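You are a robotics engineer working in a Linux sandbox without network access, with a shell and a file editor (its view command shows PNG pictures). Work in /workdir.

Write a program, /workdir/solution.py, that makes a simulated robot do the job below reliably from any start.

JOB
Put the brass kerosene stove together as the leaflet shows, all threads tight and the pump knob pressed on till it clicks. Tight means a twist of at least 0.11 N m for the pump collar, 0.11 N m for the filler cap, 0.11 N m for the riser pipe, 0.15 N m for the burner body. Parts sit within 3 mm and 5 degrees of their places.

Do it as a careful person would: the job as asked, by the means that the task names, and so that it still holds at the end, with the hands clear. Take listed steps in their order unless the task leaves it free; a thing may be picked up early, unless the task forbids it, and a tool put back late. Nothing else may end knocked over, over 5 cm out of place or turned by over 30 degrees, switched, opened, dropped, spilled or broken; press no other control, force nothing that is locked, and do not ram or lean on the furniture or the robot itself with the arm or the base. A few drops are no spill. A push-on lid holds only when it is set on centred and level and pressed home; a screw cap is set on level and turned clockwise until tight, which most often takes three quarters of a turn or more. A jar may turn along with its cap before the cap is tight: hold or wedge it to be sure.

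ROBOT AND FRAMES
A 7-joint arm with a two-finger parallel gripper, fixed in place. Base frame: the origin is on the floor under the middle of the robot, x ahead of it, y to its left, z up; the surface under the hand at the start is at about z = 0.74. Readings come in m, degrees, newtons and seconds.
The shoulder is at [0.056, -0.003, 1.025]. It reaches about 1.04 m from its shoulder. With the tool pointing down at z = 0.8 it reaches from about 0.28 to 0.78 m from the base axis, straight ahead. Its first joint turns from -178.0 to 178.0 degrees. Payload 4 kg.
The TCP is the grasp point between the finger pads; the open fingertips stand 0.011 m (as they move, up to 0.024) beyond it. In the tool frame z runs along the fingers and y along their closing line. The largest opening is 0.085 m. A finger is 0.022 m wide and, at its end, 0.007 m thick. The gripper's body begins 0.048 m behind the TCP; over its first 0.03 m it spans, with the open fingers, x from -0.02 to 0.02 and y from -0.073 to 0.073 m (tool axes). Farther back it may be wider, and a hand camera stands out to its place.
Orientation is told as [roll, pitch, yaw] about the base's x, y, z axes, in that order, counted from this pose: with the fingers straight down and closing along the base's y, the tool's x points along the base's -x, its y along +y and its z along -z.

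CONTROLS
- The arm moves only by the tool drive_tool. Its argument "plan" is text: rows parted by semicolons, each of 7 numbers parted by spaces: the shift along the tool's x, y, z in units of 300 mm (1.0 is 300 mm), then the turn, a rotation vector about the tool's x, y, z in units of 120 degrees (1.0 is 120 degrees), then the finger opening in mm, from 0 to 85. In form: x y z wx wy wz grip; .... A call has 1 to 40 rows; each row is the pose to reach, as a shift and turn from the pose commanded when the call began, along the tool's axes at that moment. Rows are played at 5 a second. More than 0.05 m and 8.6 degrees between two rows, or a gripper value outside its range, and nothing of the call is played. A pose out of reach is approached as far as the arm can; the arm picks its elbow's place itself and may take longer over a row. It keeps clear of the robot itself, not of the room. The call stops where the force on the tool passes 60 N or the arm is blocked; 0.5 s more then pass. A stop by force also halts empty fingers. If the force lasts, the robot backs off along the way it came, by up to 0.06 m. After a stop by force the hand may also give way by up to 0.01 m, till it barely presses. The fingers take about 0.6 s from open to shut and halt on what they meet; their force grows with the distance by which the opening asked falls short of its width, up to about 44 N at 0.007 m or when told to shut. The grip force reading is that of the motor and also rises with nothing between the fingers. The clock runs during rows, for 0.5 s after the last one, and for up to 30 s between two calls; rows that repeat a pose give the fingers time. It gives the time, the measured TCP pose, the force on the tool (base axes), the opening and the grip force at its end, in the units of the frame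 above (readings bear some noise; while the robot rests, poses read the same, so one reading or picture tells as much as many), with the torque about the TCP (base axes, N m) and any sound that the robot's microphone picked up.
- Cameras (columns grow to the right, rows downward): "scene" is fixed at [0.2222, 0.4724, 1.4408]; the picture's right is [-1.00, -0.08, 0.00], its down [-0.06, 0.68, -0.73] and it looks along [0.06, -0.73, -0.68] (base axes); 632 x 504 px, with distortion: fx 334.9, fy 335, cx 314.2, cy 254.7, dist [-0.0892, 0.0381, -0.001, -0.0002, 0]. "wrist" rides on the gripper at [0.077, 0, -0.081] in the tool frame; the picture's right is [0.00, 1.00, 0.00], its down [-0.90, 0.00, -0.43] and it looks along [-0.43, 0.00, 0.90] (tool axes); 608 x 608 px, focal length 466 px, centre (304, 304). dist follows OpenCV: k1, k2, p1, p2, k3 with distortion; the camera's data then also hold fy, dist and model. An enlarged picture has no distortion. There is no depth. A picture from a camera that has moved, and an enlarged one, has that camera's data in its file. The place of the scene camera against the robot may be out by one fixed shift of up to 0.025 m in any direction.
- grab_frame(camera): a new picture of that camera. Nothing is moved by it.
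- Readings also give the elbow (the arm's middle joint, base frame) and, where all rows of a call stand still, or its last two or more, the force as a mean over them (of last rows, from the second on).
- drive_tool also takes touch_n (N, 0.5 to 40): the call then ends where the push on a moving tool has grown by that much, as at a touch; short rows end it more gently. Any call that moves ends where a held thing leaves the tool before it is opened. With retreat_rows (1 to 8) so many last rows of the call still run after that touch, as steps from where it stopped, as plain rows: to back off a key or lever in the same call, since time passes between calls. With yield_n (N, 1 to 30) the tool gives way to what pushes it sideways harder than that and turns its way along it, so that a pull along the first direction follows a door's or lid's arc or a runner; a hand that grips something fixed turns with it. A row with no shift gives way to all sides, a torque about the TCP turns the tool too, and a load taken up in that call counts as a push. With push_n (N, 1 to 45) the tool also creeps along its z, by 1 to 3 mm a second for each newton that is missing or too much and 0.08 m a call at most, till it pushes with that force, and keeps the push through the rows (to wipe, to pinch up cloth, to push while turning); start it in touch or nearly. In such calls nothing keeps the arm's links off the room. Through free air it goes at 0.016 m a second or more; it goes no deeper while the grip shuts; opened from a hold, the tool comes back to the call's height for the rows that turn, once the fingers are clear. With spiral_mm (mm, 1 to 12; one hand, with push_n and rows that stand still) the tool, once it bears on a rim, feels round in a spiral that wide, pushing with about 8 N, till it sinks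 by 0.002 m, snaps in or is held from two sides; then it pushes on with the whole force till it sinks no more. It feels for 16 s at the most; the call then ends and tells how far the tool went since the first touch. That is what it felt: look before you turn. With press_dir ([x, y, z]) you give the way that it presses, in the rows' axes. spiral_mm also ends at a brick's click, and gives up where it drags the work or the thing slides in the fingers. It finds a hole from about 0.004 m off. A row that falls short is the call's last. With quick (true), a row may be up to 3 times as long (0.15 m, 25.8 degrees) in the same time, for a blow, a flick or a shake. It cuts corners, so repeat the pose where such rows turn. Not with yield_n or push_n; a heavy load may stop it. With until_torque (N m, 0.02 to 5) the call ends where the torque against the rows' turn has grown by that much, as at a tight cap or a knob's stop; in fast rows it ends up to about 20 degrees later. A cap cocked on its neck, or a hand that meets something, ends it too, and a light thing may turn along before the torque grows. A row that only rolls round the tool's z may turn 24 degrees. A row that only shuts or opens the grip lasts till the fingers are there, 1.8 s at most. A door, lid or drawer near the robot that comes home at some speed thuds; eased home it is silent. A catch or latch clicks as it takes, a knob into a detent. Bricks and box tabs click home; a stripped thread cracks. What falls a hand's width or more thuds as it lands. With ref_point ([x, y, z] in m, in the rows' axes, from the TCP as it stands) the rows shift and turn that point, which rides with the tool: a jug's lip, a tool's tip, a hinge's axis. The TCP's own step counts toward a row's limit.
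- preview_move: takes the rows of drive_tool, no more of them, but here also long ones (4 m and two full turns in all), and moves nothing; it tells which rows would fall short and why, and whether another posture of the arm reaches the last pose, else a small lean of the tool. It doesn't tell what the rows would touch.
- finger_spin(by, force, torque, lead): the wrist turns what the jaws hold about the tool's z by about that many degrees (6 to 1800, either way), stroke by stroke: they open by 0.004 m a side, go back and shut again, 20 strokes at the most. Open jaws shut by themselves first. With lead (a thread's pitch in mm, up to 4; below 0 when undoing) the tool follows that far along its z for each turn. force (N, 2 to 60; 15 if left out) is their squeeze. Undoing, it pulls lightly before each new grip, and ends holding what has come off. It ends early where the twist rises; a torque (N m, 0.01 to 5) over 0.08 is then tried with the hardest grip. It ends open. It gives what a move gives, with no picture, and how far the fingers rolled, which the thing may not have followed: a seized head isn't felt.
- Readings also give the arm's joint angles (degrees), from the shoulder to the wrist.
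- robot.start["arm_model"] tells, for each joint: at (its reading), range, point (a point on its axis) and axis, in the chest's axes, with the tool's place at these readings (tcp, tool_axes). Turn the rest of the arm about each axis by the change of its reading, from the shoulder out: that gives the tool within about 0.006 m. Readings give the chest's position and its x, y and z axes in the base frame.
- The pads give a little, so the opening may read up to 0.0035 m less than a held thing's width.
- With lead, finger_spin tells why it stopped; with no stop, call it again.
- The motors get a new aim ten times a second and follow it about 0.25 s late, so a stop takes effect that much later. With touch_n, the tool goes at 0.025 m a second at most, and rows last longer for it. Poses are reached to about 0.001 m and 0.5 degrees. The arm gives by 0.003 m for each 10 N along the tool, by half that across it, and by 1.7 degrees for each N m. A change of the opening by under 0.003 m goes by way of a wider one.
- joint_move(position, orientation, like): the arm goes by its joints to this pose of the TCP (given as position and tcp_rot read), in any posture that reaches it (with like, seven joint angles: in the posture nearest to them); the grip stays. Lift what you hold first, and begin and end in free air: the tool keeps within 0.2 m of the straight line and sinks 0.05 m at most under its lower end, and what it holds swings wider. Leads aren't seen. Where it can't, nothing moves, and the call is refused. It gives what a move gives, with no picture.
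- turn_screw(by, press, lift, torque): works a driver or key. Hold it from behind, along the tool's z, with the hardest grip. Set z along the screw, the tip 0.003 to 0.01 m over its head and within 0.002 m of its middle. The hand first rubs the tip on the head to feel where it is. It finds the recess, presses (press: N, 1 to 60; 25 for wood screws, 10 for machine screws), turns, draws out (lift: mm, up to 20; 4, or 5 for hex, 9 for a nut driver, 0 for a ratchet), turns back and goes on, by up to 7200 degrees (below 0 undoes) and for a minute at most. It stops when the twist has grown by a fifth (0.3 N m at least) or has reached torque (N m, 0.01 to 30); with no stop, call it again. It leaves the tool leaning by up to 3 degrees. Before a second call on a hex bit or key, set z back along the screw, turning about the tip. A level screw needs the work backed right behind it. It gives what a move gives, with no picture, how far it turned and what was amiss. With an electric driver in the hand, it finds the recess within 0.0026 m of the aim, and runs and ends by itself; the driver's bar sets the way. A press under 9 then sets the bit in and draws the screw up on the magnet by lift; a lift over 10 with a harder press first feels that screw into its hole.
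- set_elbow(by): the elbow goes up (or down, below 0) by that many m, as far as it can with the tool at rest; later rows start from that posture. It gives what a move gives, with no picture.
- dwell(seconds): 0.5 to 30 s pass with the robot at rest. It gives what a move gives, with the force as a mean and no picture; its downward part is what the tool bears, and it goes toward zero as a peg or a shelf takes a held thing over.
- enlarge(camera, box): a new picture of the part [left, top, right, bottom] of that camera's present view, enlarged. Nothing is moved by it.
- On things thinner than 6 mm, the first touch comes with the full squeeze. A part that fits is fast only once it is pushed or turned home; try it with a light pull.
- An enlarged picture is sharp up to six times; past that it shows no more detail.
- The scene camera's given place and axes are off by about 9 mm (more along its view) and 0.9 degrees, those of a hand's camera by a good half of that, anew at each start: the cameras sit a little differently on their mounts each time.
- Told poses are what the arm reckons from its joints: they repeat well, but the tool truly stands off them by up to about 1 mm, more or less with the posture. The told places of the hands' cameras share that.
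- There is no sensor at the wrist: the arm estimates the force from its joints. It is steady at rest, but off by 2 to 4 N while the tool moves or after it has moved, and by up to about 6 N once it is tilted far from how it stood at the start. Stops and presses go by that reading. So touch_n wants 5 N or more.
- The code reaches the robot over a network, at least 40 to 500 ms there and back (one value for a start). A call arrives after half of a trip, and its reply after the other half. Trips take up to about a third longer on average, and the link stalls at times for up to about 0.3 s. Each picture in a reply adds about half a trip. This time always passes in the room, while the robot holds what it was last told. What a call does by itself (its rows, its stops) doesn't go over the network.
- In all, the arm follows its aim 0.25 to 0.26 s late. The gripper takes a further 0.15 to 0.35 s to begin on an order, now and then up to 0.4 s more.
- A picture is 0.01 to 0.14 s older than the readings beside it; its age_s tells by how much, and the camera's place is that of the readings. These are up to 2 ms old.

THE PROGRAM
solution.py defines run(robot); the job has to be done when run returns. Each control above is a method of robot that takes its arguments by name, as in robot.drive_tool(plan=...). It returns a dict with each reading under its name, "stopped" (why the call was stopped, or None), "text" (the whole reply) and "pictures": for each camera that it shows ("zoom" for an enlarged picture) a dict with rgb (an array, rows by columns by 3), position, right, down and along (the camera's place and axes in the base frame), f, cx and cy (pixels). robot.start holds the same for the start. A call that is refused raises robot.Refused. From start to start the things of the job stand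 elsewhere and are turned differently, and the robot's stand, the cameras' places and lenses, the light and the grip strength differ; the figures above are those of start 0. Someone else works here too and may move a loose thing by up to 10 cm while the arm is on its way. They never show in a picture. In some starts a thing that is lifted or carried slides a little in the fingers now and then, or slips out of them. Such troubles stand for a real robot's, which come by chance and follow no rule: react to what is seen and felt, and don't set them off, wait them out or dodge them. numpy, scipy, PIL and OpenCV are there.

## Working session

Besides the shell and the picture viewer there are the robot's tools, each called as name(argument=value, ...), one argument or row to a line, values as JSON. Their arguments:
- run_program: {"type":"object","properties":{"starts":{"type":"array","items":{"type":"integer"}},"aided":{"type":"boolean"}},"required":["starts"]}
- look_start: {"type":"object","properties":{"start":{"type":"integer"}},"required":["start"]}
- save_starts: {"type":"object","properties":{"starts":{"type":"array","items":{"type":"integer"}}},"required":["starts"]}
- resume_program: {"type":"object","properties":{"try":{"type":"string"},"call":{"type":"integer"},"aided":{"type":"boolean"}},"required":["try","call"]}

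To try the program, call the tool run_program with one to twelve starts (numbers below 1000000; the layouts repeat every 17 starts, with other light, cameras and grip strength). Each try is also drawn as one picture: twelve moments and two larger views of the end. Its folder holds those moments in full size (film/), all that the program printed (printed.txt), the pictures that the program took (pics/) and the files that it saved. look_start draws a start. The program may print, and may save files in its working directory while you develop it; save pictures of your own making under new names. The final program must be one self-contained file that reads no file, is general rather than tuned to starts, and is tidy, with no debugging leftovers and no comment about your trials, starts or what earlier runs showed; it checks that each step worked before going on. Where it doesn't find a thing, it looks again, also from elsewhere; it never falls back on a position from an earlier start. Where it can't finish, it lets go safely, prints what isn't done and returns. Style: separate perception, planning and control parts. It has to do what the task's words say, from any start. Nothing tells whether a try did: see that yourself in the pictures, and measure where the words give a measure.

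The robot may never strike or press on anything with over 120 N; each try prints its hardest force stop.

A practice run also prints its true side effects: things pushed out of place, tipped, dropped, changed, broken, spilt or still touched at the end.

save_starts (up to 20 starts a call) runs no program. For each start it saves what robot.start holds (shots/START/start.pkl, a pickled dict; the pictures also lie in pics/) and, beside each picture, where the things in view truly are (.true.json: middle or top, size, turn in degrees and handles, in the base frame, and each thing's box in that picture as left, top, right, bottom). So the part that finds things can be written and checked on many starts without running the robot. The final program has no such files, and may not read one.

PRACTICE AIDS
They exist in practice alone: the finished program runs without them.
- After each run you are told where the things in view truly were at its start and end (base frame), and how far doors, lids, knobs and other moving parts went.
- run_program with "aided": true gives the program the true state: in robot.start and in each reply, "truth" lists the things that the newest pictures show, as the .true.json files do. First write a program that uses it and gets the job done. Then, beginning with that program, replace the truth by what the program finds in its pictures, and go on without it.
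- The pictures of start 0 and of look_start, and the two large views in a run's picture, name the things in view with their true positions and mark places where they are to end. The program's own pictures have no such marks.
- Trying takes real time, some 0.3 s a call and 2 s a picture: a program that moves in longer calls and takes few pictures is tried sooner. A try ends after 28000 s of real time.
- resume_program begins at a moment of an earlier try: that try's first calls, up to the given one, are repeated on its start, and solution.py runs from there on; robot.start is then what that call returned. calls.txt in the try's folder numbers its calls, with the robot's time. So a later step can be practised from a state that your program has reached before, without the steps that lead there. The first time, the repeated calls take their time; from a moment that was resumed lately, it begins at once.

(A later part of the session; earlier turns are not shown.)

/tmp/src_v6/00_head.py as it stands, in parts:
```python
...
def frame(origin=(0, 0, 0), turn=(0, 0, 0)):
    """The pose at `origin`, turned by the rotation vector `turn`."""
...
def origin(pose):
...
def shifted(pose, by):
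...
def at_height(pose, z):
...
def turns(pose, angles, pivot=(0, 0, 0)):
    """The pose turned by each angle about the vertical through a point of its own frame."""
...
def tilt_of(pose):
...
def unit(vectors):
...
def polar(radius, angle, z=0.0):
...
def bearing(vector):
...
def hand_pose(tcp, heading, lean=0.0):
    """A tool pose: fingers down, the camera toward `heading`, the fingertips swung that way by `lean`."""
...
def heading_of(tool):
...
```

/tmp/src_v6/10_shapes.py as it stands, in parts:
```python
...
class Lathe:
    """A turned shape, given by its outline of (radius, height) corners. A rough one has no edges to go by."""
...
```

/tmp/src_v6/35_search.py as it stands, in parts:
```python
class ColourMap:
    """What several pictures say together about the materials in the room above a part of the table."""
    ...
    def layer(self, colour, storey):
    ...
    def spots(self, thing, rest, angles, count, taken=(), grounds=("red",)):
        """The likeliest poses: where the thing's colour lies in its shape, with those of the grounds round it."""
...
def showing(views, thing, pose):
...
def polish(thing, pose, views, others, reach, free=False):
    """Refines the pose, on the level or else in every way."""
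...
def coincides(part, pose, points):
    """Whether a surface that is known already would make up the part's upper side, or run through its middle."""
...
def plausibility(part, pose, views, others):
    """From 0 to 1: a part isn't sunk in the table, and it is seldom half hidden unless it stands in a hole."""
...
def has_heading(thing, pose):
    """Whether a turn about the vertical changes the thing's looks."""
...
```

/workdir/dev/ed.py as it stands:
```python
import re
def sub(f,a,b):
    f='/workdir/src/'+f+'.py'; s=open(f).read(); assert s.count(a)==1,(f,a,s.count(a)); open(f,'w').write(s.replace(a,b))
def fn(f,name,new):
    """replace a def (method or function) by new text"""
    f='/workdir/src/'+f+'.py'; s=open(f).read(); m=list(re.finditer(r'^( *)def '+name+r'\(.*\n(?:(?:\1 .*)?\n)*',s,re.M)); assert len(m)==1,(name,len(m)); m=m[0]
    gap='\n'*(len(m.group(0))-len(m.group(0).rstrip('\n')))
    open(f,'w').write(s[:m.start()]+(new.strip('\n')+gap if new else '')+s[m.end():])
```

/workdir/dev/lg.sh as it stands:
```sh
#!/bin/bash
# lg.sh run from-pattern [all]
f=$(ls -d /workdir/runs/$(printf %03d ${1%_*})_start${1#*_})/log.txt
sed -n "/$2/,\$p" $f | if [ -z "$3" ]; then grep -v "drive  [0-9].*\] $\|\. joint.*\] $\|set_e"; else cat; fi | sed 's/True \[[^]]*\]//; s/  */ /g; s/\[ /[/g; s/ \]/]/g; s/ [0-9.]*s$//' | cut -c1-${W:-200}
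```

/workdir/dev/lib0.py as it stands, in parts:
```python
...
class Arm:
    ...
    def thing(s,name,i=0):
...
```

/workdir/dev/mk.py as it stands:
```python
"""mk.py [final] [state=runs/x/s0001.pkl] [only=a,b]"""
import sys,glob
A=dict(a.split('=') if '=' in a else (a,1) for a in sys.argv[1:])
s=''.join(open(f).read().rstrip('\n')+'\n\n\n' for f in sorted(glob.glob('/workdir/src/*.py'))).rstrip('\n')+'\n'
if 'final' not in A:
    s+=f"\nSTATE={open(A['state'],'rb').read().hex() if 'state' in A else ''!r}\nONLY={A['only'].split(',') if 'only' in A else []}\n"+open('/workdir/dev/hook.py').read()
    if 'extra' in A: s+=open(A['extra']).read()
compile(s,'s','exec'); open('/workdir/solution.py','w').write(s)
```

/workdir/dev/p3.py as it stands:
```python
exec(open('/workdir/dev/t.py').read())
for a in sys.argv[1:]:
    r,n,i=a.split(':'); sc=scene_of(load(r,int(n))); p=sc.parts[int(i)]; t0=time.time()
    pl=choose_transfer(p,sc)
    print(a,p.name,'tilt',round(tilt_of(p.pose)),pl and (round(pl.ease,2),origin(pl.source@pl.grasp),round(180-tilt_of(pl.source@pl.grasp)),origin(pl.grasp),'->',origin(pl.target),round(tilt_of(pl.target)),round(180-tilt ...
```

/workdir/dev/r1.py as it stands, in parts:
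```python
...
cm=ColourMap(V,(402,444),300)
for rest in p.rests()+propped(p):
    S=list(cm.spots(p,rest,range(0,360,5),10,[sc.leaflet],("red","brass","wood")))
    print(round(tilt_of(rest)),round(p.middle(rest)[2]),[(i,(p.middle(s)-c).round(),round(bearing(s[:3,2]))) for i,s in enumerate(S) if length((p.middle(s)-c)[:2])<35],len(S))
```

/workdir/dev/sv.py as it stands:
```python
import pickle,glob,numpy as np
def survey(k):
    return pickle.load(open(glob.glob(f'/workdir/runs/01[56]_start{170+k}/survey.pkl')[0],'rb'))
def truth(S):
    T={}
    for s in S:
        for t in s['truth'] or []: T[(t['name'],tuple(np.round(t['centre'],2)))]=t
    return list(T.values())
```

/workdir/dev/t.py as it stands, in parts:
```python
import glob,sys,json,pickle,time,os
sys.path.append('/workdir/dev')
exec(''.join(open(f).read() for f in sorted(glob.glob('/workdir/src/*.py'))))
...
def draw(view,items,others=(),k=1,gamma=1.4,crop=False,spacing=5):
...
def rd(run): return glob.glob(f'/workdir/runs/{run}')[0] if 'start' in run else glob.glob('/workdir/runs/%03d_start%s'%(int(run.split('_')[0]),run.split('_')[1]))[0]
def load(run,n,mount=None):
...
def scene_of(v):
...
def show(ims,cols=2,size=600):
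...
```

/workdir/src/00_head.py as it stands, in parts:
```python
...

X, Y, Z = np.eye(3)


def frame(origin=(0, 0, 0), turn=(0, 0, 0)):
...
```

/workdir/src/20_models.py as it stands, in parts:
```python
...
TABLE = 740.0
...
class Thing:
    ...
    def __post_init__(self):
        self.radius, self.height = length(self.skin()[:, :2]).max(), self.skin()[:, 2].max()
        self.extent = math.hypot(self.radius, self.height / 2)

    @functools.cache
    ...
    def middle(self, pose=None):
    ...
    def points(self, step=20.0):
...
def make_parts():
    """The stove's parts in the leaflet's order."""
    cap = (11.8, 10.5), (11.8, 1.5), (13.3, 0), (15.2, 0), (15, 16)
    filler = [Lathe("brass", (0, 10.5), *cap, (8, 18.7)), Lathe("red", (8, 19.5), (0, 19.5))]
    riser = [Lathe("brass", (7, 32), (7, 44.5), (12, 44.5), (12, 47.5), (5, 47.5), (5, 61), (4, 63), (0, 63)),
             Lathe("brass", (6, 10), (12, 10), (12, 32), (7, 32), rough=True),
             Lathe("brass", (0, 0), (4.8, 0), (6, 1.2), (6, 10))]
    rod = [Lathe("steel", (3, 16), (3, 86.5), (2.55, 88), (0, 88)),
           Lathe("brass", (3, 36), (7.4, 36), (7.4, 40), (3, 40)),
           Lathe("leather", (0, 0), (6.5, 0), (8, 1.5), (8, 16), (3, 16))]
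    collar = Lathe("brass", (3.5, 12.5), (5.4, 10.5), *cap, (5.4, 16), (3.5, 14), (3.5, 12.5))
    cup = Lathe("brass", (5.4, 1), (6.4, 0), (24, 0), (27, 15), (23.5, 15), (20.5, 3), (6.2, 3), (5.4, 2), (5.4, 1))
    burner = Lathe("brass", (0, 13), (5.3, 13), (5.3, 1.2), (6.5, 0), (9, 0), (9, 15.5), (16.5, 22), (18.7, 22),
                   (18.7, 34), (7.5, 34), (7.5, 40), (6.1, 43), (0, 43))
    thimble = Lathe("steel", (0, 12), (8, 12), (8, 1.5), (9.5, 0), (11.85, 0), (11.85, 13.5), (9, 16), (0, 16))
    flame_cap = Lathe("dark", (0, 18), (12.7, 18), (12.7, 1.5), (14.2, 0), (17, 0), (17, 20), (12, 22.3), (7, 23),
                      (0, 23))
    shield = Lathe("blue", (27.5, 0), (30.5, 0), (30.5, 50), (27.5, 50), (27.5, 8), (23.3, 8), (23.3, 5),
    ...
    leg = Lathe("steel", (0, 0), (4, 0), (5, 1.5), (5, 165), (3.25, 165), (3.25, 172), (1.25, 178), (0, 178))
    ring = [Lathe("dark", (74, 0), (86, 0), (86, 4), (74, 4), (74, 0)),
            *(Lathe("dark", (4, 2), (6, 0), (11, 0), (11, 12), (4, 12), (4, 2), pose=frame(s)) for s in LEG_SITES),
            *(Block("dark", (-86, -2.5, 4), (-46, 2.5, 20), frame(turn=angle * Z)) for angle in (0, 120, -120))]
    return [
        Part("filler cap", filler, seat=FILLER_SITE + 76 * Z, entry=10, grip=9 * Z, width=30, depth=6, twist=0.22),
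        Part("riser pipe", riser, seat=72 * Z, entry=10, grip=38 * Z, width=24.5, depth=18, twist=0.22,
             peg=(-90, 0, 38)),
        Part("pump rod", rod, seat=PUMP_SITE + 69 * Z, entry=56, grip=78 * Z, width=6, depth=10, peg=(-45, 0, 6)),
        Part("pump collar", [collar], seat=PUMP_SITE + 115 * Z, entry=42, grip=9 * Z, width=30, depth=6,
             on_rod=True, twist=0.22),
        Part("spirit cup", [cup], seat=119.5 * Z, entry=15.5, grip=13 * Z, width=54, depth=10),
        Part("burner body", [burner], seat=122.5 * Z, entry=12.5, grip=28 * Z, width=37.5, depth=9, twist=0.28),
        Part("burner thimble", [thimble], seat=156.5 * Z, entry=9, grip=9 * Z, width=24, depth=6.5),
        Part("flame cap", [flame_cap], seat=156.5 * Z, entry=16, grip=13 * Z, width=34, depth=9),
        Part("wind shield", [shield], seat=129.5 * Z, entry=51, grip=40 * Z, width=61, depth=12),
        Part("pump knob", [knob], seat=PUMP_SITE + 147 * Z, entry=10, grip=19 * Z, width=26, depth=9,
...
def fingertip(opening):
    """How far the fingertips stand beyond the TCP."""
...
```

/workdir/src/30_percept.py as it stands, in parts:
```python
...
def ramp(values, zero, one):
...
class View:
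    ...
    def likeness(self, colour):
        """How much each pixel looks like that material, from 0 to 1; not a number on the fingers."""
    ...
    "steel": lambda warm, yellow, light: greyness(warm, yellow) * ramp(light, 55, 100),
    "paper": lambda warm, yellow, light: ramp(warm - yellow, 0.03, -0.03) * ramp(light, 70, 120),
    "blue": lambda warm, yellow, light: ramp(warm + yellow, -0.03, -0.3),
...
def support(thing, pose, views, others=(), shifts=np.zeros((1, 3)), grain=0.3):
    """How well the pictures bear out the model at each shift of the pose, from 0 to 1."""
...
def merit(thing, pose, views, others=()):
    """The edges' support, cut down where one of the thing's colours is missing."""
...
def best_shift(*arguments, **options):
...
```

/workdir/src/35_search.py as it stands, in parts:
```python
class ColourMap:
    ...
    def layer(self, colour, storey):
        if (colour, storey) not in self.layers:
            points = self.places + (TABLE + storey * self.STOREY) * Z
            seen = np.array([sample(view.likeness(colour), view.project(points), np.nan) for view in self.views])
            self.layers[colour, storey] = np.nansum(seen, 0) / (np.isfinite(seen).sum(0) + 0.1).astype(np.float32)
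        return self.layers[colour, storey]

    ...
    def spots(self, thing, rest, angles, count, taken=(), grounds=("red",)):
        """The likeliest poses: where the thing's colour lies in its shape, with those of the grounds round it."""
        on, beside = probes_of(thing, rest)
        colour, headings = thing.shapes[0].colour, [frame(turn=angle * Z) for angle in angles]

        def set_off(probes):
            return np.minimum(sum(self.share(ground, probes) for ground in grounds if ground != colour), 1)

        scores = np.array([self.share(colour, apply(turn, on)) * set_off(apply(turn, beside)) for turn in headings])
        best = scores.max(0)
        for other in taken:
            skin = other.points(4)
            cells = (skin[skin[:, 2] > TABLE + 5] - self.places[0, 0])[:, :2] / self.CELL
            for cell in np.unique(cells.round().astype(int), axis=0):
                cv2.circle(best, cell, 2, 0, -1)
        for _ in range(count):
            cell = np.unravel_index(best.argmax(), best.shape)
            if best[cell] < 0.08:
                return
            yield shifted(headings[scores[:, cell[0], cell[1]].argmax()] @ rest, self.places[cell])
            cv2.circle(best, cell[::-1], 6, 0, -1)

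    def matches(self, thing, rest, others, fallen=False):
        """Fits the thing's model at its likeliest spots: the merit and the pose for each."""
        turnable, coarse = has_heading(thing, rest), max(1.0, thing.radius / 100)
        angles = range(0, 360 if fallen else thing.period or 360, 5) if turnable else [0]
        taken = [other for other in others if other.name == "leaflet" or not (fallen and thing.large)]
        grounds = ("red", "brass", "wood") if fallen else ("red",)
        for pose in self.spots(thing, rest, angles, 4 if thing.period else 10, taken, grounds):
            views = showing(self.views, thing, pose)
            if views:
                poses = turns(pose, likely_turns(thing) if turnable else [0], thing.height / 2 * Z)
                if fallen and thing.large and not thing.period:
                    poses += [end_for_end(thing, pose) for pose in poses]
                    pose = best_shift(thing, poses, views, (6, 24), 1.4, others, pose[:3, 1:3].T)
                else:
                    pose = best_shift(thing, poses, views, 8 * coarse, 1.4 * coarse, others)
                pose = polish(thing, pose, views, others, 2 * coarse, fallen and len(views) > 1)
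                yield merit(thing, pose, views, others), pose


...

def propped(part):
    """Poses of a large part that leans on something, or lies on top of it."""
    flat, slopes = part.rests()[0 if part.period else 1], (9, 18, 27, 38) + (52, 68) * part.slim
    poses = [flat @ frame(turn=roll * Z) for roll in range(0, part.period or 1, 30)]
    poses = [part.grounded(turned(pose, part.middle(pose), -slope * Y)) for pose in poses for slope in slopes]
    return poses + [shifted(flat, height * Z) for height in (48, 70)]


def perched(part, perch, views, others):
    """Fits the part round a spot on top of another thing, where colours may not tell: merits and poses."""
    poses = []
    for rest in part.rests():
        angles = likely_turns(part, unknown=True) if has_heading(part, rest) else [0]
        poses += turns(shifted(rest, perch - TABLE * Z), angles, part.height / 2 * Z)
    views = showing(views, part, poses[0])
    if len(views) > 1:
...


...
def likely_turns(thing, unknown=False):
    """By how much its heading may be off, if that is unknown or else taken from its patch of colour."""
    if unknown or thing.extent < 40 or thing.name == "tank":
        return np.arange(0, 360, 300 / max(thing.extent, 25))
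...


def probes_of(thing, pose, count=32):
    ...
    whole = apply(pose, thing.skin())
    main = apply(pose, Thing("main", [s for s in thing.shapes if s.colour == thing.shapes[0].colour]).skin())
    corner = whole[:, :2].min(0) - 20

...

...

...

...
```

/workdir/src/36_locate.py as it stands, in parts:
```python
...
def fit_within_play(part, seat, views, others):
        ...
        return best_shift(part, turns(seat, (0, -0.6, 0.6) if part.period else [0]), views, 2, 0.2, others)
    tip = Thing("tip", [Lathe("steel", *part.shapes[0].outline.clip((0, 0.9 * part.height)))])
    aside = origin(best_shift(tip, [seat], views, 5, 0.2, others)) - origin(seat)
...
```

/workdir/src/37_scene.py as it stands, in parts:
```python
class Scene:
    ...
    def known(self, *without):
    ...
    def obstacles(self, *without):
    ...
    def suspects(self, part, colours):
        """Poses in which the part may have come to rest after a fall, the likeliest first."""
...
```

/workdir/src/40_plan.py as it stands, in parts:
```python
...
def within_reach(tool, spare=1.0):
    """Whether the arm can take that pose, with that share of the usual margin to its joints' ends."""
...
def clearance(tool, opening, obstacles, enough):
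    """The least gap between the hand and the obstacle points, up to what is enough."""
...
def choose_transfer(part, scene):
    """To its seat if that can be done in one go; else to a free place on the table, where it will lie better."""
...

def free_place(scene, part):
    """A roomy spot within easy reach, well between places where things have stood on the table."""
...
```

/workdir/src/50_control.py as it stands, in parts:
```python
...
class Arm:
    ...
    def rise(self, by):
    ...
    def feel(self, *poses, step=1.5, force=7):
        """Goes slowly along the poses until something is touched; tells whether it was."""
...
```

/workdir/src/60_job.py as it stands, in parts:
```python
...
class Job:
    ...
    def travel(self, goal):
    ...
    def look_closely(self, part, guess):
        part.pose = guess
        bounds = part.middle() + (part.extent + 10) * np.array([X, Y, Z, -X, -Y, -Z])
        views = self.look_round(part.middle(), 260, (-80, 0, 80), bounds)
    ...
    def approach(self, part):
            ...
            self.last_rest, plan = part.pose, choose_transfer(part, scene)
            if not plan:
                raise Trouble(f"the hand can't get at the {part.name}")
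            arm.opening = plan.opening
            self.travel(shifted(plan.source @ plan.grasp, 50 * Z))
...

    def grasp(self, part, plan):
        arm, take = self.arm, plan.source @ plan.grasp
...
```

```bash
cd /workdir && export OMP_NUM_THREADS=1; grep -l "rod isn't to" runs/0{27,28,32}*/log.txt; grep -h -A3 "GAVE UP pump rod" runs/0{27,28,32}*/log.txt | grep "NOTE \[" ; cat > /tmp/e6.py <<'E'
import sys; sys.path.append('/workdir/dev')
from ed import *
sub('20_models','''    rod = [Lathe("steel", (3, 16), (3, 86.5), (2.55, 88), (0, 88)),
           Lathe("brass", (3, 36), (7.4, 36), (7.4, 40), (3, 40)),
           Lathe("leather", (0, 0), (6.5, 0), (8, 1.5), (8, 16), (3, 16))]''','''    rod = [Lathe("brass", (3, 36), (7.4, 36), (7.4, 40), (3, 40)),
           Lathe("leather", (0, 0), (6.5, 0), (8, 1.5), (8, 16), (3, 16)),
           Lathe("mirror", (3, 16), (3, 86.5), (2.55, 88), (0, 88))]''')
sub('30_percept','''    "paper":''','''    "mirror": lambda warm, yellow, light: np.ones_like(light),
    "paper":''')
sub('36_locate',"*part.shapes[0].outline","*part.shapes[-1].outline")
sub('35_search','thing.name == "tank":','thing.name in ("tank", "pump rod"):')
E
python3 /tmp/e6.py; cat > dev/r2.py <<'E'
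exec(open('/workdir/dev/t.py').read())
for a in sys.argv[1:]:
    run,n,i=a.split(':'); V=[load(run,k) for k in range(int(n),int(n)+14) if os.path.exists(f'{rd(run)}/v{k:04d}.pkl')][:3]; sc=scene_of(V[-1]); p=sc.parts[int(i)]; t0=time.time()
    S=sc.suspects(p,ColourMap(V,p.middle(),300)); O=sc.known(p)
    print(a,[v.n for v in V],[(t['centre'],t['tilt']) for t in V[-1].truth[p.name]],[(p.middle(s).round(),round(tilt_of(s)),round(merit(p,s,showing(V,p,s),O),2).item()) for s in S[:3]],round(time.time()-t0))
E
timeout 300 python3 dev/r2.py 36_218:147:2
```

```text
runs/027_start20/log.txt
176 NOTE [([0.499, 0.08, 0.783], 25)]
36_218:147:2 [147, 149, 152] [([0.37, 0.421, 0.773], 136)] [(array([704., 282., 790.]), 24, 0.37), (array([679., 373., 796.]), 92, 0.27), (array([668., 395., 794.]), 157, 0.24)] 92
```

```bash
cd /workdir && export OMP_NUM_THREADS=1; timeout 200 python3 dev/r1.py; cat > dev/r3.py <<'E'
exec(open('/workdir/dev/t.py').read())
V=[load('36_218',n) for n in (147,149,152)]; sc=scene_of(V[-1]); cm=ColourMap(V,(402,444),300)
g=lambda a:cv2.cvtColor((np.nan_to_num(a)*255).astype(np.uint8),cv2.COLOR_GRAY2BGR)
show([g(v.likeness('brass')) for v in V]+[g(cm.layer('brass',4))],4,350)
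E
python3 dev/r3.py
```

```text
[370.42 421.04 773.28] 136.2732714960461 -147.27300979660293 [0.49] 0.4945720995394446 1.0 False
brass [np.float32(0.67), np.float32(0.35), np.float32(0.72)]
leather [np.float32(1.0), np.float32(1.0), np.float32(1.0)]
mirror [np.float32(1.0), np.float32(1.0), np.float32(1.0)]
0 784 [(3, array([ 4.,  3., 11.]), 0)] 10
92 747 [] 10
180 784 [] 10
83 753 [] 10
74 759 [] 10
65 765 [] 10
54 771 [] 10
40 778 [] 10
24 783 [] 10
92 795 [] 10
92 817 [] 10
```

View /workdir/view/a.png

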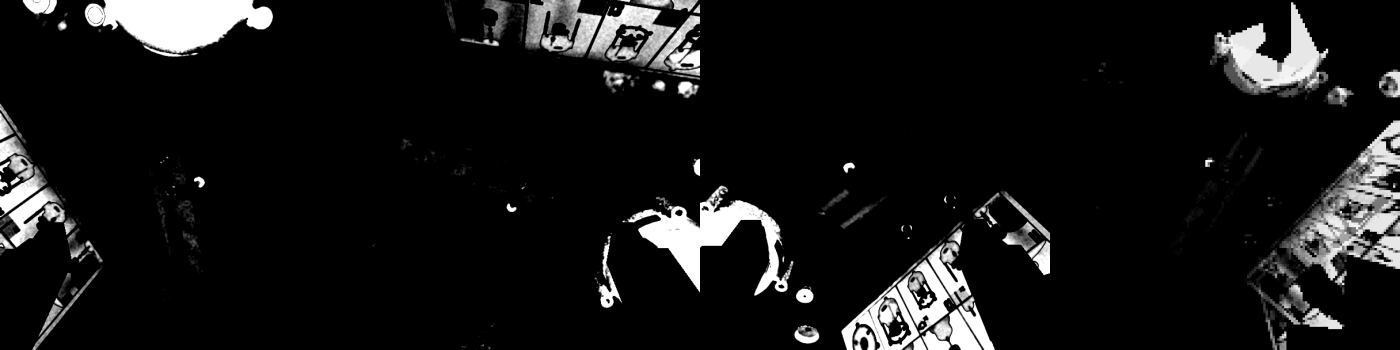

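```bash
cd /workdir && export OMP_NUM_THREADS=1; cat > /tmp/e7.py <<'E'
import sys; sys.path.append('/workdir/dev')
from ed import *
sub('35_search','''        taken = [other for other in others if other.name == "leaflet" or not (fallen and thing.large)]
''','''        taken = [other for other in others if other.colour in ("paper", thing.colour) or not (fallen and thing.large)]
''')
sub('20_models','''        self.extent = math.hypot(self.radius, self.height / 2)
''','''        self.extent, self.colour = math.hypot(self.radius, self.height / 2), self.shapes[0].colour
''')
sub('35_search',"colour, headings = thing.shapes[0].colour,","colour, headings = thing.colour,")
sub('35_search',"[s for s in thing.shapes if s.colour == thing.shapes[0].colour]","[shape for shape in thing.shapes if shape.colour == thing.colour]")
E
python3 /tmp/e7.py; sed -i 's/10,\[sc.leaflet\]/10,[o for o in O if o.colour in ("paper","brass")]/' dev/r1.py; timeout 100 python3 dev/r1.py | tail -11; W=120 dev/lg.sh 27_20 "^134 " | grep -m3 "look_round\|colour_maps"; ls runs/027_start20/v01[345]*
```

```text
0 784 [(0, array([ 4.,  3., 11.]), 0)] 10
92 747 [(9, array([ -2.,  18., -26.]), 50)] 10
180 784 [(6, array([ 0.,  3., 11.]), 165)] 10
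83 753 [(8, array([ -6.,   9., -20.]), 135)] 10
74 759 [(9, array([ -9.,  -0., -14.]), 175)] 10
65 765 [(5, array([-0.,  6., -8.]), 120)] 10
54 771 [(5, array([ 6.,  5., -2.]), 45)] 10
40 778 [(4, array([7., 4., 5.]), 35)] 10
24 783 [(3, array([ 6.,  5., 10.]), 45)] 10
92 795 [] 10
92 817 [] 10
137 > colour_maps pump rod
137 > look_round 
143 > look_round 
runs/027_start20/v0139.pkl
runs/027_start20/v0141.pkl
runs/027_start20/v0143.pkl
runs/027_start20/v0145.pkl
runs/027_start20/v0147.pkl
runs/027_start20/v0149.pkl
runs/027_start20/v0151.pkl
runs/027_start20/v0155.pkl
runs/027_start20/v0157.pkl
runs/027_start20/v0159.pkl
```

```bash
cd /workdir && export OMP_NUM_THREADS=1; cat > /tmp/e8.py <<'E'
import sys; sys.path.append('/workdir/dev')
from ed import *
sub('35_search',"sum(0) + 0.1)","sum(0) + 0.5)")
sub('20_models','''depth=10, peg=(-45, 0, 6)),''','''depth=10, peg=(-45, 0, 6),
             probes=(38 * Z + 2 * SIX_WAYS, 38 * Z + 22 * SIX_WAYS)),''')
sub('00_head',"X, Y, Z = np.eye(3)\n","X, Y, Z = np.eye(3)\nSIX_WAYS = np.array([X, Y, Z, -X, -Y, -Z])\n")
sub('60_job',"np.array([X, Y, Z, -X, -Y, -Z])","SIX_WAYS")
E
python3 /tmp/e8.py; timeout 100 python3 dev/r1.py | tail -11; timeout 300 python3 dev/r2.py 36_218:147:2 & timeout 300 python3 dev/r2.py 27_20:139:2; wait
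```

```text
0 784 [(0, array([ 0., -1., 11.]), 0)] 10
92 747 [(9, array([ -5.,  19., -26.]), 70)] 10
180 784 [(5, array([ 4., -1., 11.]), 40)] 10
83 753 [(9, array([ -8.,   7., -20.]), -155)] 10
74 759 [(7, array([  4.,   6., -14.]), 20)] 10
65 765 [] 10
54 771 [(1, array([ 1.,  8., -2.]), 85)] 10
40 778 [(1, array([-0.,  6.,  5.]), 120)] 10
24 783 [(0, array([-2.,  0., 10.]), -130)] 10
92 795 [] 10
92 817 [] 10
36_218:147:2 [147, 149, 152] [([0.37, 0.421, 0.773], 136)] [(array([370., 421., 773.]), 136, 0.49), (array([597., 180., 756.]), 97, 0.36), (array([702., 291., 796.]), 24, 0.34)] 76
27_20:139:2 [139, 141, 143] [([0.499, 0.08, 0.783], 25)] [(array([ 437., -268.,  784.]), 40, 0.26), (array([ 432., -264.,  769.]), 115, 0.3), (array([499.,  75., 782.]), 24, 0.26)] 110
```

```bash
cd /workdir && export OMP_NUM_THREADS=1; cat > dev/r3.py <<'E'
exec(open('/workdir/dev/t.py').read())
V=[load('27_20',n) for n in (139,141,143)]; sc=scene_of(V[-1]); p=sc.rod; O=sc.known(p)
c=np.array([499,80,783.])
P=[frame(c,h*Z)@frame(turn=25*Y)@frame(-p.height/2*Z) for h in range(0,360,3)]
T=polish(p,best_shift(p,P,V,4,1,O,(X,Y,Z)),V,O,2,True); print(p.middle(T),tilt_of(T),bearing(T[:3,2]),support(p,T,V,O),merit(p,T,V,O),plausibility(p,T,V,O),coincides(p,T,sc.obstacles(p)))
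show([draw(v,[(p,T)],O,k=4,crop=True) for v in V],3,330)
E
python3 dev/r3.py
```

```text
[498.03  79.55 782.28] 24.162520779026355 170.011039965832 [0.46] 0.46100982033685045 1.0 False
```

View /workdir/view/a.png

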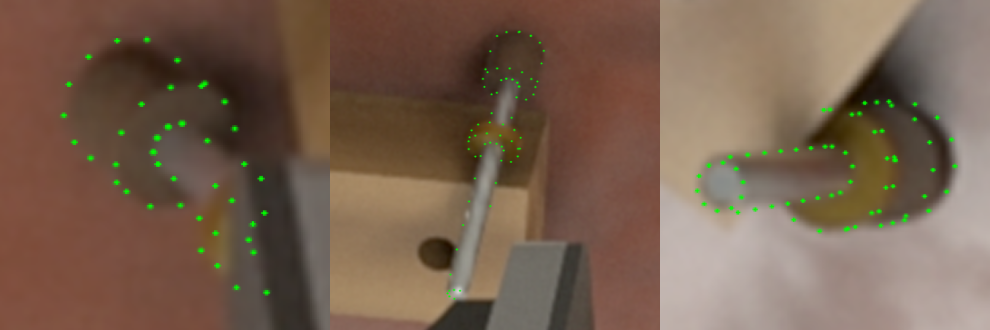

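```bash
cd /workdir && export OMP_NUM_THREADS=1; cat > /tmp/e9.py <<'E'
import sys; sys.path.append('/workdir/dev')
from ed import *
fn('35_search','matches','''
    def matches(self, thing, rest, others, fallen=False):
        """Fits the thing's model at its likeliest spots: the merit and the pose for each."""
        angles = range(0, 360 if fallen else thing.period or 360, 5) if has_heading(thing, rest) else [0]
        taken = [other for other in others if other.colour in ("paper", thing.colour) or not (fallen and thing.large)]
        grounds, coarse = ("red", "brass", "wood") if fallen else ("red",), max(1.0, thing.radius / 100)
        for pose in self.spots(thing, rest, angles, 4 if thing.period or thing.probes else 10, taken, grounds):
            if views := showing(self.views, thing, pose):
                if fallen and thing.slim:
                    pose = fit_slim(thing, pose, views, others)
                else:
                    poses = turns(pose, likely_turns(thing, pose), thing.height / 2 * Z)
                    pose = best_shift(thing, poses, views, 8 * coarse, 1.4 * coarse, others)
                pose = polish(thing, pose, views, others, 2 * coarse, fallen and len(views) > 1)
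                yield merit(thing, pose, views, others), pose
''')
fn('35_search','likely_turns','''
def likely_turns(thing, pose, unknown=False):
    """By how much its heading may be off, if that is unknown or else taken from its patch of colour."""
    if not has_heading(thing, pose):
        return [0]
    if unknown or thing.extent < 50 or thing.name == "tank":
        return np.arange(0, 360, 300 / max(thing.extent, 25))
    return range(-5, 6)
''')
sub('35_search','''        angles = likely_turns(part, unknown=True) if has_heading(part, rest) else [0]
        poses += turns(shifted(rest, perch - TABLE * Z), angles, part.height / 2 * Z)
''','''        poses += turns(shifted(rest, perch - TABLE * Z), likely_turns(part, rest), part.height / 2 * Z)
''')
sub('35_search','''def likely_turns(thing, pose, unknown=False):
    """By how much its heading may be off, if that is unknown or else taken from its patch of colour."""''','''def likely_turns(thing, pose):
    """By how much its heading may be off, if that is taken from its patch of colour."""''')
sub('35_search',"if unknown or thing.extent < 50","if thing.extent < 50")
sub('35_search','''def propped(part):''','''def fit_slim(part, guess, views, others):
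    """The pose of a fallen leg, whose colour tells its line, or of the pump rod, whose washer tells its place."""
    pivot = part.probes[0].mean(0) if part.probes else part.height / 2 * Z
    poses = turns(guess, likely_turns(part, guess), pivot)
    poses += [pose @ frame(2 * pivot, 180 * X) for pose in poses]
    return best_shift(part, poses, views, 6 if part.probes else (0, 6, 24), 1.4, others, guess[:3, :3].T)


def propped(part):''')

sub('40_plan','''def free_place(scene, part):''','''def plan_nudge(part, scene):
    """How the shut fingers can push a part that they can't grip 45 mm into the open: first pose and way, or None."""
    obstacles, skin = scene.obstacles(part), part.points(3)
    surfaces, inland = KDTree(obstacles), unit(free_place(scene, part) - part.middle())
    best, nudge = 0, None
    for angle, roll in itertools.product(range(0, 360, 10), range(0, 360, 90)):
        way = polar(1, angle)
        gaps = [surfaces.query(skin + far * way)[0].min() for far in (0, 15, 30, 45)]
        tip = part.middle() - (((part.middle() - skin) @ way).max() + 17) * way
        tool = at_height(hand_pose(tip, angle + roll), skin[:, 2].min() + 3 + fingertip(0))
        if within_reach(tool) and min(np.diff(gaps)) > -1:
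            room_on_way = min(clearance(shifted(tool, far * way), 0, obstacles, 6) for far in (0, 25, 50))
            worth = ramp(room_on_way, 1, 6) * ramp(gaps[-1], 0, 40) * (2 + way @ inland)
            if worth > best:
                best, nudge = worth, (tool, 50 * way)
    return nudge


def free_place(scene, part):''')
E
python3 /tmp/e9.py; cat >> dev/p3.py <<'E'
    if not pl: t0=time.time(); N=plan_nudge(p,sc); print('  nudge',N and (origin(N[0]),heading_of(N[0]),N[1]),round(time.time()-t0,1))
E
timeout 300 python3 dev/r2.py 36_218:147:2 27_20:139:2 & timeout 300 python3 dev/p3.py 36_215:87:0 36_215:311:5 36_216:104:1; wait
```

```text
36_218:147:2 [147, 149, 152] [([0.37, 0.421, 0.773], 136)] [(array([370., 421., 773.]), 136, 0.49), (array([685., 312., 799.]), 92, 0.22), (array([682., 361., 799.]), 92, 0.21)] 34
27_20:139:2 [139, 141, 143] [([0.499, 0.08, 0.783], 25)] [(array([498.,  80., 782.]), 24, 0.46), (array([ 409., -284.,  769.]), 53, 0.24), (array([ 434., -235.,  792.]), 92, 0.2)] 48Traceback (most recent call last):
  File "/workdir/dev/p3.py", line 3, in <module>
    r,n,i=a.split(':'); sc=scene_of(load(r,int(n))); p=sc.parts[int(i)]; t0=time.time()
                                    ~~~~^^^^^^^^^^
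  File "<string>", line 40, in load
FileNotFoundError: [Errno 2] No such file or directory: '/workdir/runs/036_start215/v0087.pkl'
```

```bash
cd /workdir && export OMP_NUM_THREADS=1; cat >> dev/t.py <<'E'
def near(r,n): return load(r,next(k for k in range(int(n),9999) if os.path.exists(f'{rd(r)}/v{k:04d}.pkl')))
E
sed -i 's/load(r,int(n))/near(r,n)/' dev/p3.py;  timeout 300 python3 dev/p3.py 36_215:86:0 36_215:310:5 &  timeout 300 python3 dev/p3.py 36_216:103:1; wait; cat > dev/p4.py <<'E'
exec(open('/workdir/dev/t.py').read())
for r,n,c,h,t in (('36_218',149,(370.4,421,773.3),-147,136.3),('27_20',141,(498,79.5,782.3),170,24.2))[int(sys.argv[1]):][:1]:
    sc=scene_of(near(r,n)); p=sc.rod; p.pose=frame(c,h*Z)@frame(turn=t*Y)@frame(-p.height/2*Z); t0=time.time()
    pl=choose_transfer(p,sc)
    print(r,p.name,'tilt',round(tilt_of(p.pose)),pl and (round(pl.ease,2),origin(pl.source@pl.grasp),round(180-tilt_of(pl.source@pl.grasp)),origin(pl.grasp),'->',origin(pl.target),round(tilt_of(pl.target)),round(180-tilt_of(pl.target@pl.grasp))),round(time.time()-t0))
    if not pl: t0=time.time(); N=plan_nudge(p,sc); print('  nudge',N and (origin(N[0]),heading_of(N[0]),N[1]),round(time.time()-t0,1))
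E
timeout 200 python3 dev/p4.py 0 & timeout 200 python3 dev/p4.py 1; wait
```

```text
36_216:103:1 riser pipe tilt 89 None 33
  nudge None 0.5
36_215:86:0 filler cap tilt 0 None 50
  nudge None 0.6
36_215:310:5 burner body tilt 63 None 50
  nudge (array([ 556.45, -125.88,  766.34]), -19.999999999999993, array([-17.1 , -46.98,   0.  ])) 0.7
27_20 pump rod tilt 24 (np.float64(0.69), array([479.  ,  82.85, 827.75]), 16, array([ 1.04,  0.  , 93.36]), '->', array([553.53, -83.08, 809.  ]), 0, 8) 0
36_218 pump rod tilt 136 (np.float64(0.39), array([351.71, 413.01, 780.91]), 33, array([-20.04,  -0.  ,  52.33]), '->', array([627.67, 136.25, 748.63]), 92, 12) 18
```

```bash
cd /workdir && export OMP_NUM_THREADS=1; cat > /tmp/e10.py <<'E'
import sys; sys.path.append('/workdir/dev')
from ed import *
fn('40_plan','plan_nudge','''
def plan_nudge(part, scene):
    """How the shut fingers can push a part that they can't grip into the open: their pose and way, or None."""
    obstacles, skin = scene.obstacles(part), part.points(3)
    surfaces, inland = KDTree(obstacles), unit(free_place(scene, part) - part.middle())
    best, nudge = 0, None
    for angle, roll in itertools.product(range(0, 360, 10), range(0, 360, 90)):
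        way = polar(1, angle)
        gaps = surfaces.query(part.middle() + np.outer((0, 15, 30, 45), way))[0]
        behind = part.middle() - (((part.middle() - skin) @ way).max() + 15) * way
        tool = at_height(hand_pose(behind, angle + roll), skin[:, 2].min() + 3 + fingertip(0))
        if within_reach(tool) and gaps.min() > gaps[0] - 3:
            gap = min(clearance(shifted(tool, far * way), 0, obstacles, 6) for far in (0, 25, 50))
            worth = ramp(gap, 1, 6) * ramp(gaps[-1] - gaps[0], 0, 40) * (2 + way @ inland)
            if worth > best:
                best, nudge = worth, (tool, 50 * way)
    return nudge
''')
sub('60_job','''            if not plan:
                raise''','''            if not plan:
                self.nudge(part)
                raise''')
sub('60_job','''    def grasp(self, part, plan):''','''    def nudge(self, part):
        arm = self.arm
        if nudge := plan_nudge(part, self.scene):
            tool, way = nudge
            arm.opening = 0
            self.travel(shifted(tool, 50 * Z))
            if not arm.feel(tool, step=4, force=10):
                arm.feel(shifted(tool, way), step=3)
                part.pose = self.last_rest = shifted(part.pose, 0.9 * (origin(arm.pose) - origin(tool)))
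            arm.rise(70)

    def grasp(self, part, plan):''')
E
python3 /tmp/e10.py; cat > dev/p5.py <<'E'
exec(open('/workdir/dev/t.py').read())
for a in sys.argv[1:]:
    r,n,i=a.split(':'); sc=scene_of(near(r,n)); p=sc.parts[int(i)]; t0=time.time()
    N=plan_nudge(p,sc); print(a,p.middle(),'  nudge',N and (origin(N[0]),heading_of(N[0]),N[1]),round(time.time()-t0,1))
E
timeout 100 python3 dev/p5.py 36_215:86:0 36_215:310:5 36_216:103:1
```

```text
36_215:86:0 [ 374.3  -310.9   754.26]   nudge None 0.1
36_215:310:5 [ 542.82 -163.32  757.08]   nudge (array([ 555.76, -127.76,  766.34]), -19.999999999999993, array([-17.1 , -46.98,   0.  ])) 0.2
36_216:103:1 [ 469.05 -162.73  751.6 ]   nudge None 0.1
```

```bash
cd /workdir && export OMP_NUM_THREADS=1; cat > /tmp/q.py <<'E'
exec(open('/workdir/dev/t.py').read())
sc=scene_of(near('36_216',103)); part=sc.parts[1]
obstacles, skin = sc.obstacles(part), part.points(3); surfaces=KDTree(obstacles)
print(bearing(part.pose[:3,2]))
for angle in range(0,360,10):
    way=polar(1,angle); gaps = surfaces.query(part.middle() + np.outer((0, 15, 30, 45), way))[0]
    if gaps.min()>gaps[0]-5:
        behind = part.middle() - (((part.middle() - skin) @ way).max() + 15) * way
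        print(angle,gaps.round(),[(r,within_reach(t).item(),[round(clearance(shifted(t,f*way),0,obstacles,6)) for f in (0,25,50)]) for r in (0,90,180,270) for t in [at_height(hand_pose(behind, angle + r), skin[:, 2].min() + 3 + fingertip(0))]])
E
python3 /tmp/q.py
```

```text
-67.30167845520383
140 [23. 21. 20. 20.] [(0, False, [-17, -9, -1]), (90, True, [-14, -8, -1]), (180, True, [-17, -9, -1]), (270, True, [-14, -8, -1])]
150 [23. 24. 25. 27.] [(0, False, [-14, -8, -1]), (90, True, [-7, -4, 2]), (180, True, [-14, -8, -1]), (270, True, [-7, -4, 2])]
160 [23. 27. 30. 34.] [(0, False, [-9, -5, -1]), (90, True, [-1, -1, -1]), (180, True, [-9, -5, -1]), (270, True, [-1, -1, -1])]
170 [23. 29. 35. 41.] [(0, False, [-5, -5, -1]), (90, True, [-1, -1, -1]), (180, True, [-5, -5, -1]), (270, True, [-1, -1, -1])]
180 [23. 31. 40. 48.] [(0, False, [-3, -3, -2]), (90, True, [-1, -1, 0]), (180, True, [-3, -3, -2]), (270, True, [-1, -1, 0])]
190 [23. 33. 37. 41.] [(0, False, [-6, -2, -2]), (90, True, [-3, -1, 0]), (180, True, [-6, -2, -2]), (270, True, [-3, -1, 0])]
200 [23. 33. 32. 34.] [(0, True, [-6, -4, -5]), (90, True, [-3, -1, 1]), (180, True, [-6, -4, -5]), (270, True, [-3, -1, 1])]
210 [23. 30. 27. 26.] [(0, True, [-4, -3, -7]), (90, True, [-6, -1, 2]), (180, True, [-4, -3, -7]), (270, True, [-6, -1, 2])]
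220 [23. 28. 22. 18.] [(0, True, [-4, -1, -8]), (90, True, [-7, -1, -2]), (180, True, [-4, -1, -8]), (270, True, [-7, -1, -2])]
340 [23. 20. 23. 23.] [(0, True, [-1, -1, -5]), (90, True, [5, -1, -1]), (180, False, [-1, -1, -5]), (270, True, [5, -1, -1])]
```

```bash
cd /workdir && export OMP_NUM_THREADS=1; cat > /tmp/e11.py <<'E'
import sys; sys.path.append('/workdir/dev')
from ed import *
fn('40_plan','plan_nudge','''
def plan_nudge(part, scene):
    """How the shut fingers can push a part that they can't grip into the open: their pose and way, or None."""
    obstacles, middle = scene.obstacles(part), part.middle()
    surfaces, inland = KDTree(obstacles), unit(free_place(scene, part) - middle)
    best, nudge = 0, None
    for angle, heading in itertools.product(range(0, 360, 5), range(0, 360, 15)):
        way = polar(1, angle)
        gaps = surfaces.query(middle + np.outer((0, 15, 30, 45), way))[0]
        behind = ((middle - part.points(3)) @ way).max() + 16
        tool = hand_pose(middle - behind * way + (fingertip(0) - 2) * Z, heading)
        if gaps.min() > gaps[0] - 3 and within_reach(tool):
            gap = min(clearance(shifted(tool, far * way), 0, obstacles, 6) for far in (0, 25, 50))
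            worth = ramp(gap, 0, 6) * ramp(gaps[-1] - gaps[0], 0, 40) * (2 + way @ inland)
            if worth > best:
                best, nudge = worth, (tool, 50 * way)
    return nudge
''')
E
python3 /tmp/e11.py; timeout 100 python3 dev/p5.py 36_215:86:0 36_215:310:5 36_216:103:1; cat > dev/st8.py <<'E'
import pickle,sys,glob
r,n=sys.argv[1].split(':'); d=glob.glob('/workdir/runs/%03d_start%s'%(int(r.split('_')[0]),r.split('_')[1]))[0]
s=pickle.load(open(f'{d}/v{int(n):04d}.pkl','rb'))['state']; print(s['mounted'],s['pegged'],s['opening']); pickle.dump(s,open('/tmp/s.pkl','wb'))
E
python3 dev/st8.py 36_216:93; python3 dev/mk.py state=/tmp/s.pkl "only=riser pipe"
```

```text
36_215:86:0 [ 374.3  -310.9   754.26]   nudge None 0.2
36_215:310:5 [ 542.82 -163.32  757.08]   nudge (array([ 556.1 , -126.82,  779.18]), -14.999999999999996, array([-17.1 , -46.98,   0.  ])) 1.4
36_216:103:1 [ 469.05 -162.73  751.6 ]   nudge (array([ 506.16, -172.67,  773.7 ]), 75.0, array([-48.3 ,  12.94,   0.  ])) 0.6
[0] [2, 10, 12, 11] 85
```

resume_program(
  try="036_start216",
  call=93,
  aided=true,
)

```text
start 216: the program ran to its end; ended at 581 s after 63 calls; force stops 0; side effects: none; picture: runs/037_start216/film.png
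truly, at the start (base frame, m): stove tank middle [0.483, -0.287, 0.803], turned 0.0 degrees; pump rod middle [0.51, -0.079, 0.79], turned -124.0 degrees; spirit cup middle [0.315, -0.258, 0.747], turned 90.0 degrees; burner thimble middle [0.327, -0.48, 0.748], turned -106.0 degrees; flame cap middle [0.295, -0.107, 0.752], turned 61.0 degrees; wind shield middle [0.391, -0.065, 0.765], turned 126.0 degrees; stove leg middle [0.536, -0.041, 0.835], turned -124.0 degrees; stove leg middle [0.561, -0.004, 0.835], turned -124.0 degrees; stove leg middle [0.586, 0.033, 0.835], turned -124.0 degrees; pan ring middle [0.612, -0.599, 0.75], turned -117.0 degrees; filler cap middle [0.381, -0.422, 0.75], turned 115.0 degrees; riser pipe middle [0.485, -0.116, 0.809], turned -124.0 degrees; pump collar middle [0.547, -0.433, 0.748], turned 125.0 degrees; burner body middle [0.402, -0.682, 0.761], turned 9.0 degrees; pump knob middle [0.42, -0.506, 0.753], turned -46.0 degrees; peg block middle [0.536, -0.041, 0.764], turned 56.0 degrees
truly, at the end (base frame, m): stove tank middle [0.483, -0.287, 0.803], turned 0.0 degrees; pump rod middle [0.51, -0.079, 0.79], turned -124.0 degrees; spirit cup middle [0.315, -0.258, 0.747], turned 90.0 degrees; burner thimble middle [0.327, -0.48, 0.748], turned -106.0 degrees; flame cap middle [0.295, -0.107, 0.752], turned 61.0 degrees; wind shield middle [0.391, -0.065, 0.765], turned 126.0 degrees; stove leg middle [0.536, -0.041, 0.835], turned -124.0 degrees; stove leg middle [0.561, -0.004, 0.835], turned -124.0 degrees; pan ring middle [0.612, -0.599, 0.75], turned -117.0 degrees; filler cap middle [0.433, -0.305, 0.826], turned 127.0 degrees; riser pipe middle [0.483, -0.276, 0.844], turned 152.0 degrees; pump collar middle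 [0.547, -0.433, 0.748], turned 125.0 degrees; burner body middle [0.402, -0.682, 0.761], turned 9.0 degrees; pump knob middle [0.42, -0.506, 0.753], turned -46.0 degrees; leaflet middle [0.765, -0.217, 0.873], turned -98.0 degrees; peg block middle [0.536, -0.041, 0.764], turned 56.0 degrees
Trouble with the riser pipe: the hand can't get at the riser pipe.
Not put on: pump rod, pump collar, spirit cup, burner body, burner thimble, flame cap, wind shield, pump knob, stove leg, stove leg, stove leg, pan ring.
```

```bash
cd /workdir && W=150 dev/lg.sh 37_216 "^1 " | grep -v "> " | head -40; python3 dev/st8.py 36_215:300 || python3 dev/st8.py 36_215:301; python3 dev/mk.py state=/tmp/s.pkl "only=burner body"
```

```text
2 . drive {'touch_n': 10} 336.4 [506.5 -172.5 773.6] [0. 0.1 -105.1] F [1.9 0.2 1.3] w 0.0 j [-12. 84.] 
3 TRUE MOVE riser pipe [0.469, -0.162, 0.752] [0.438, -0.152, 0.752] yaw -158.0 176.0 tilt 89
3 . drive {'touch_n': 7} 340.7 [457.6 -160. 774.1] [0. 0.1 -104.6] F [2.8 -0.9 -0.2] w 0.0 j [-12. 84.] 
4 TROUBLE in approach the hand can't get at the riser pipe
14 < make_out riser pipe 0.66 [438. -153. 752.] err [0.3 -0.5 -0.2] tilt 88.6/89 [10, 12, 14]
18 < track tank d [-0.3 -0.7 0.] sup 0.77 v[16, 18] err [0.7 -0.2 1.5] tilt 0.0/0
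21 < track riser pipe d [0.4 -0.1 0.] sup 0.69 v[20, 21] err [0.4 -0.6 -0.2] tilt 88.6/89
23 . drive {'touch_n': 10} 399.8 [434.3 -164.3 769.6] [-10.6 -16.4 89.3] F [2.6 0.1 1.] w 46.8 j [9. -12.] 
29 . drive {'touch_n': 15} 412.1 [341.3 -395.7 805.] [0.2 -18.1 99.9] F [0.8 -0.5 0.9] w 24.1 j [20. -6.] 
30 TRUE MOVE riser pipe [0.339, -0.384, 0.786] [0.339, -0.384, 0.753] yaw -171.0 -171.0 tilt 91
30 . drive {'touch_n': 7} 418.4 [341.2 -396.1 771.4] [0.2 -18.1 99.9] F [1.7 0.2 2.1] w 24.1 j [20. -6.] ['stopped in row 26: touch']
40 < make_out riser pipe 0.68 [336. -385. 752.] err [-0.1 -0.7 -0.3] tilt 88.3/89 [36, 38, 40]
43 < track riser pipe d [0.3 0.5 0.] sup 0.79 v[42, 43] err [0.1 -0.2 -0.3] tilt 88.3/89
45 . drive {'touch_n': 10} 448.7 [338.5 -399. 766.2] [0.1 -40.1 98.9] F [1.8 -1.7 2.9] w 46.5 j [-1. -16.] 
49 . drive {'touch_n': 15} 459.1 [497.8 -252. 902.8] [0.1 48.1 60.3] F [1.2 -1.3 0.5] w 26.0 j [42. -112.] 
52 < track_held riser pipe d [0.4 -0.9 -0.3] sup 0.81 v[52] err [0.4 -1.2 -0.6] tilt 0.2/1
52 < track tank d [0.2 0.1 0.] sup 0.83 v[51, 52] err [1. -0.1 1.5] tilt 0.0/0
54 . drive {'touch_n': 7} 465.9 [490.3 -263.7 872.7] [-0.2 48.5 60.] F [1.6 -1.5 -0.1] w 26.0 j [22. -126.] 
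56 . drive {'touch_n': 7} 470.0 [490.8 -263.3 863.2] [-0.2 48.6 60.1] F [2.2 0. 1.5] w 26.0 j [22. -127.] ['stopped in row 10: touch']
60 . finge {'by': 1800.0} 536.8 [483.3 -275.3 856.8] [0.3 -0.8 -60.1] F [1.2 0. 0.1] w 38.9 j [57. -171.] ['fingers rolled: 840.0', 'strokes: 6']
61 . finge {'by': 960.0} 575.8 [483.6 -274.7 856.8] [-0.3 0.7 91.8] F [1.2 -0.8 1.2] w 39.2 j [21. -42.] ['fingers rolled: 233.0', 'strokes: 4', 'stop
[1, 2, 3, 4] [10, 12, 11] 85
```

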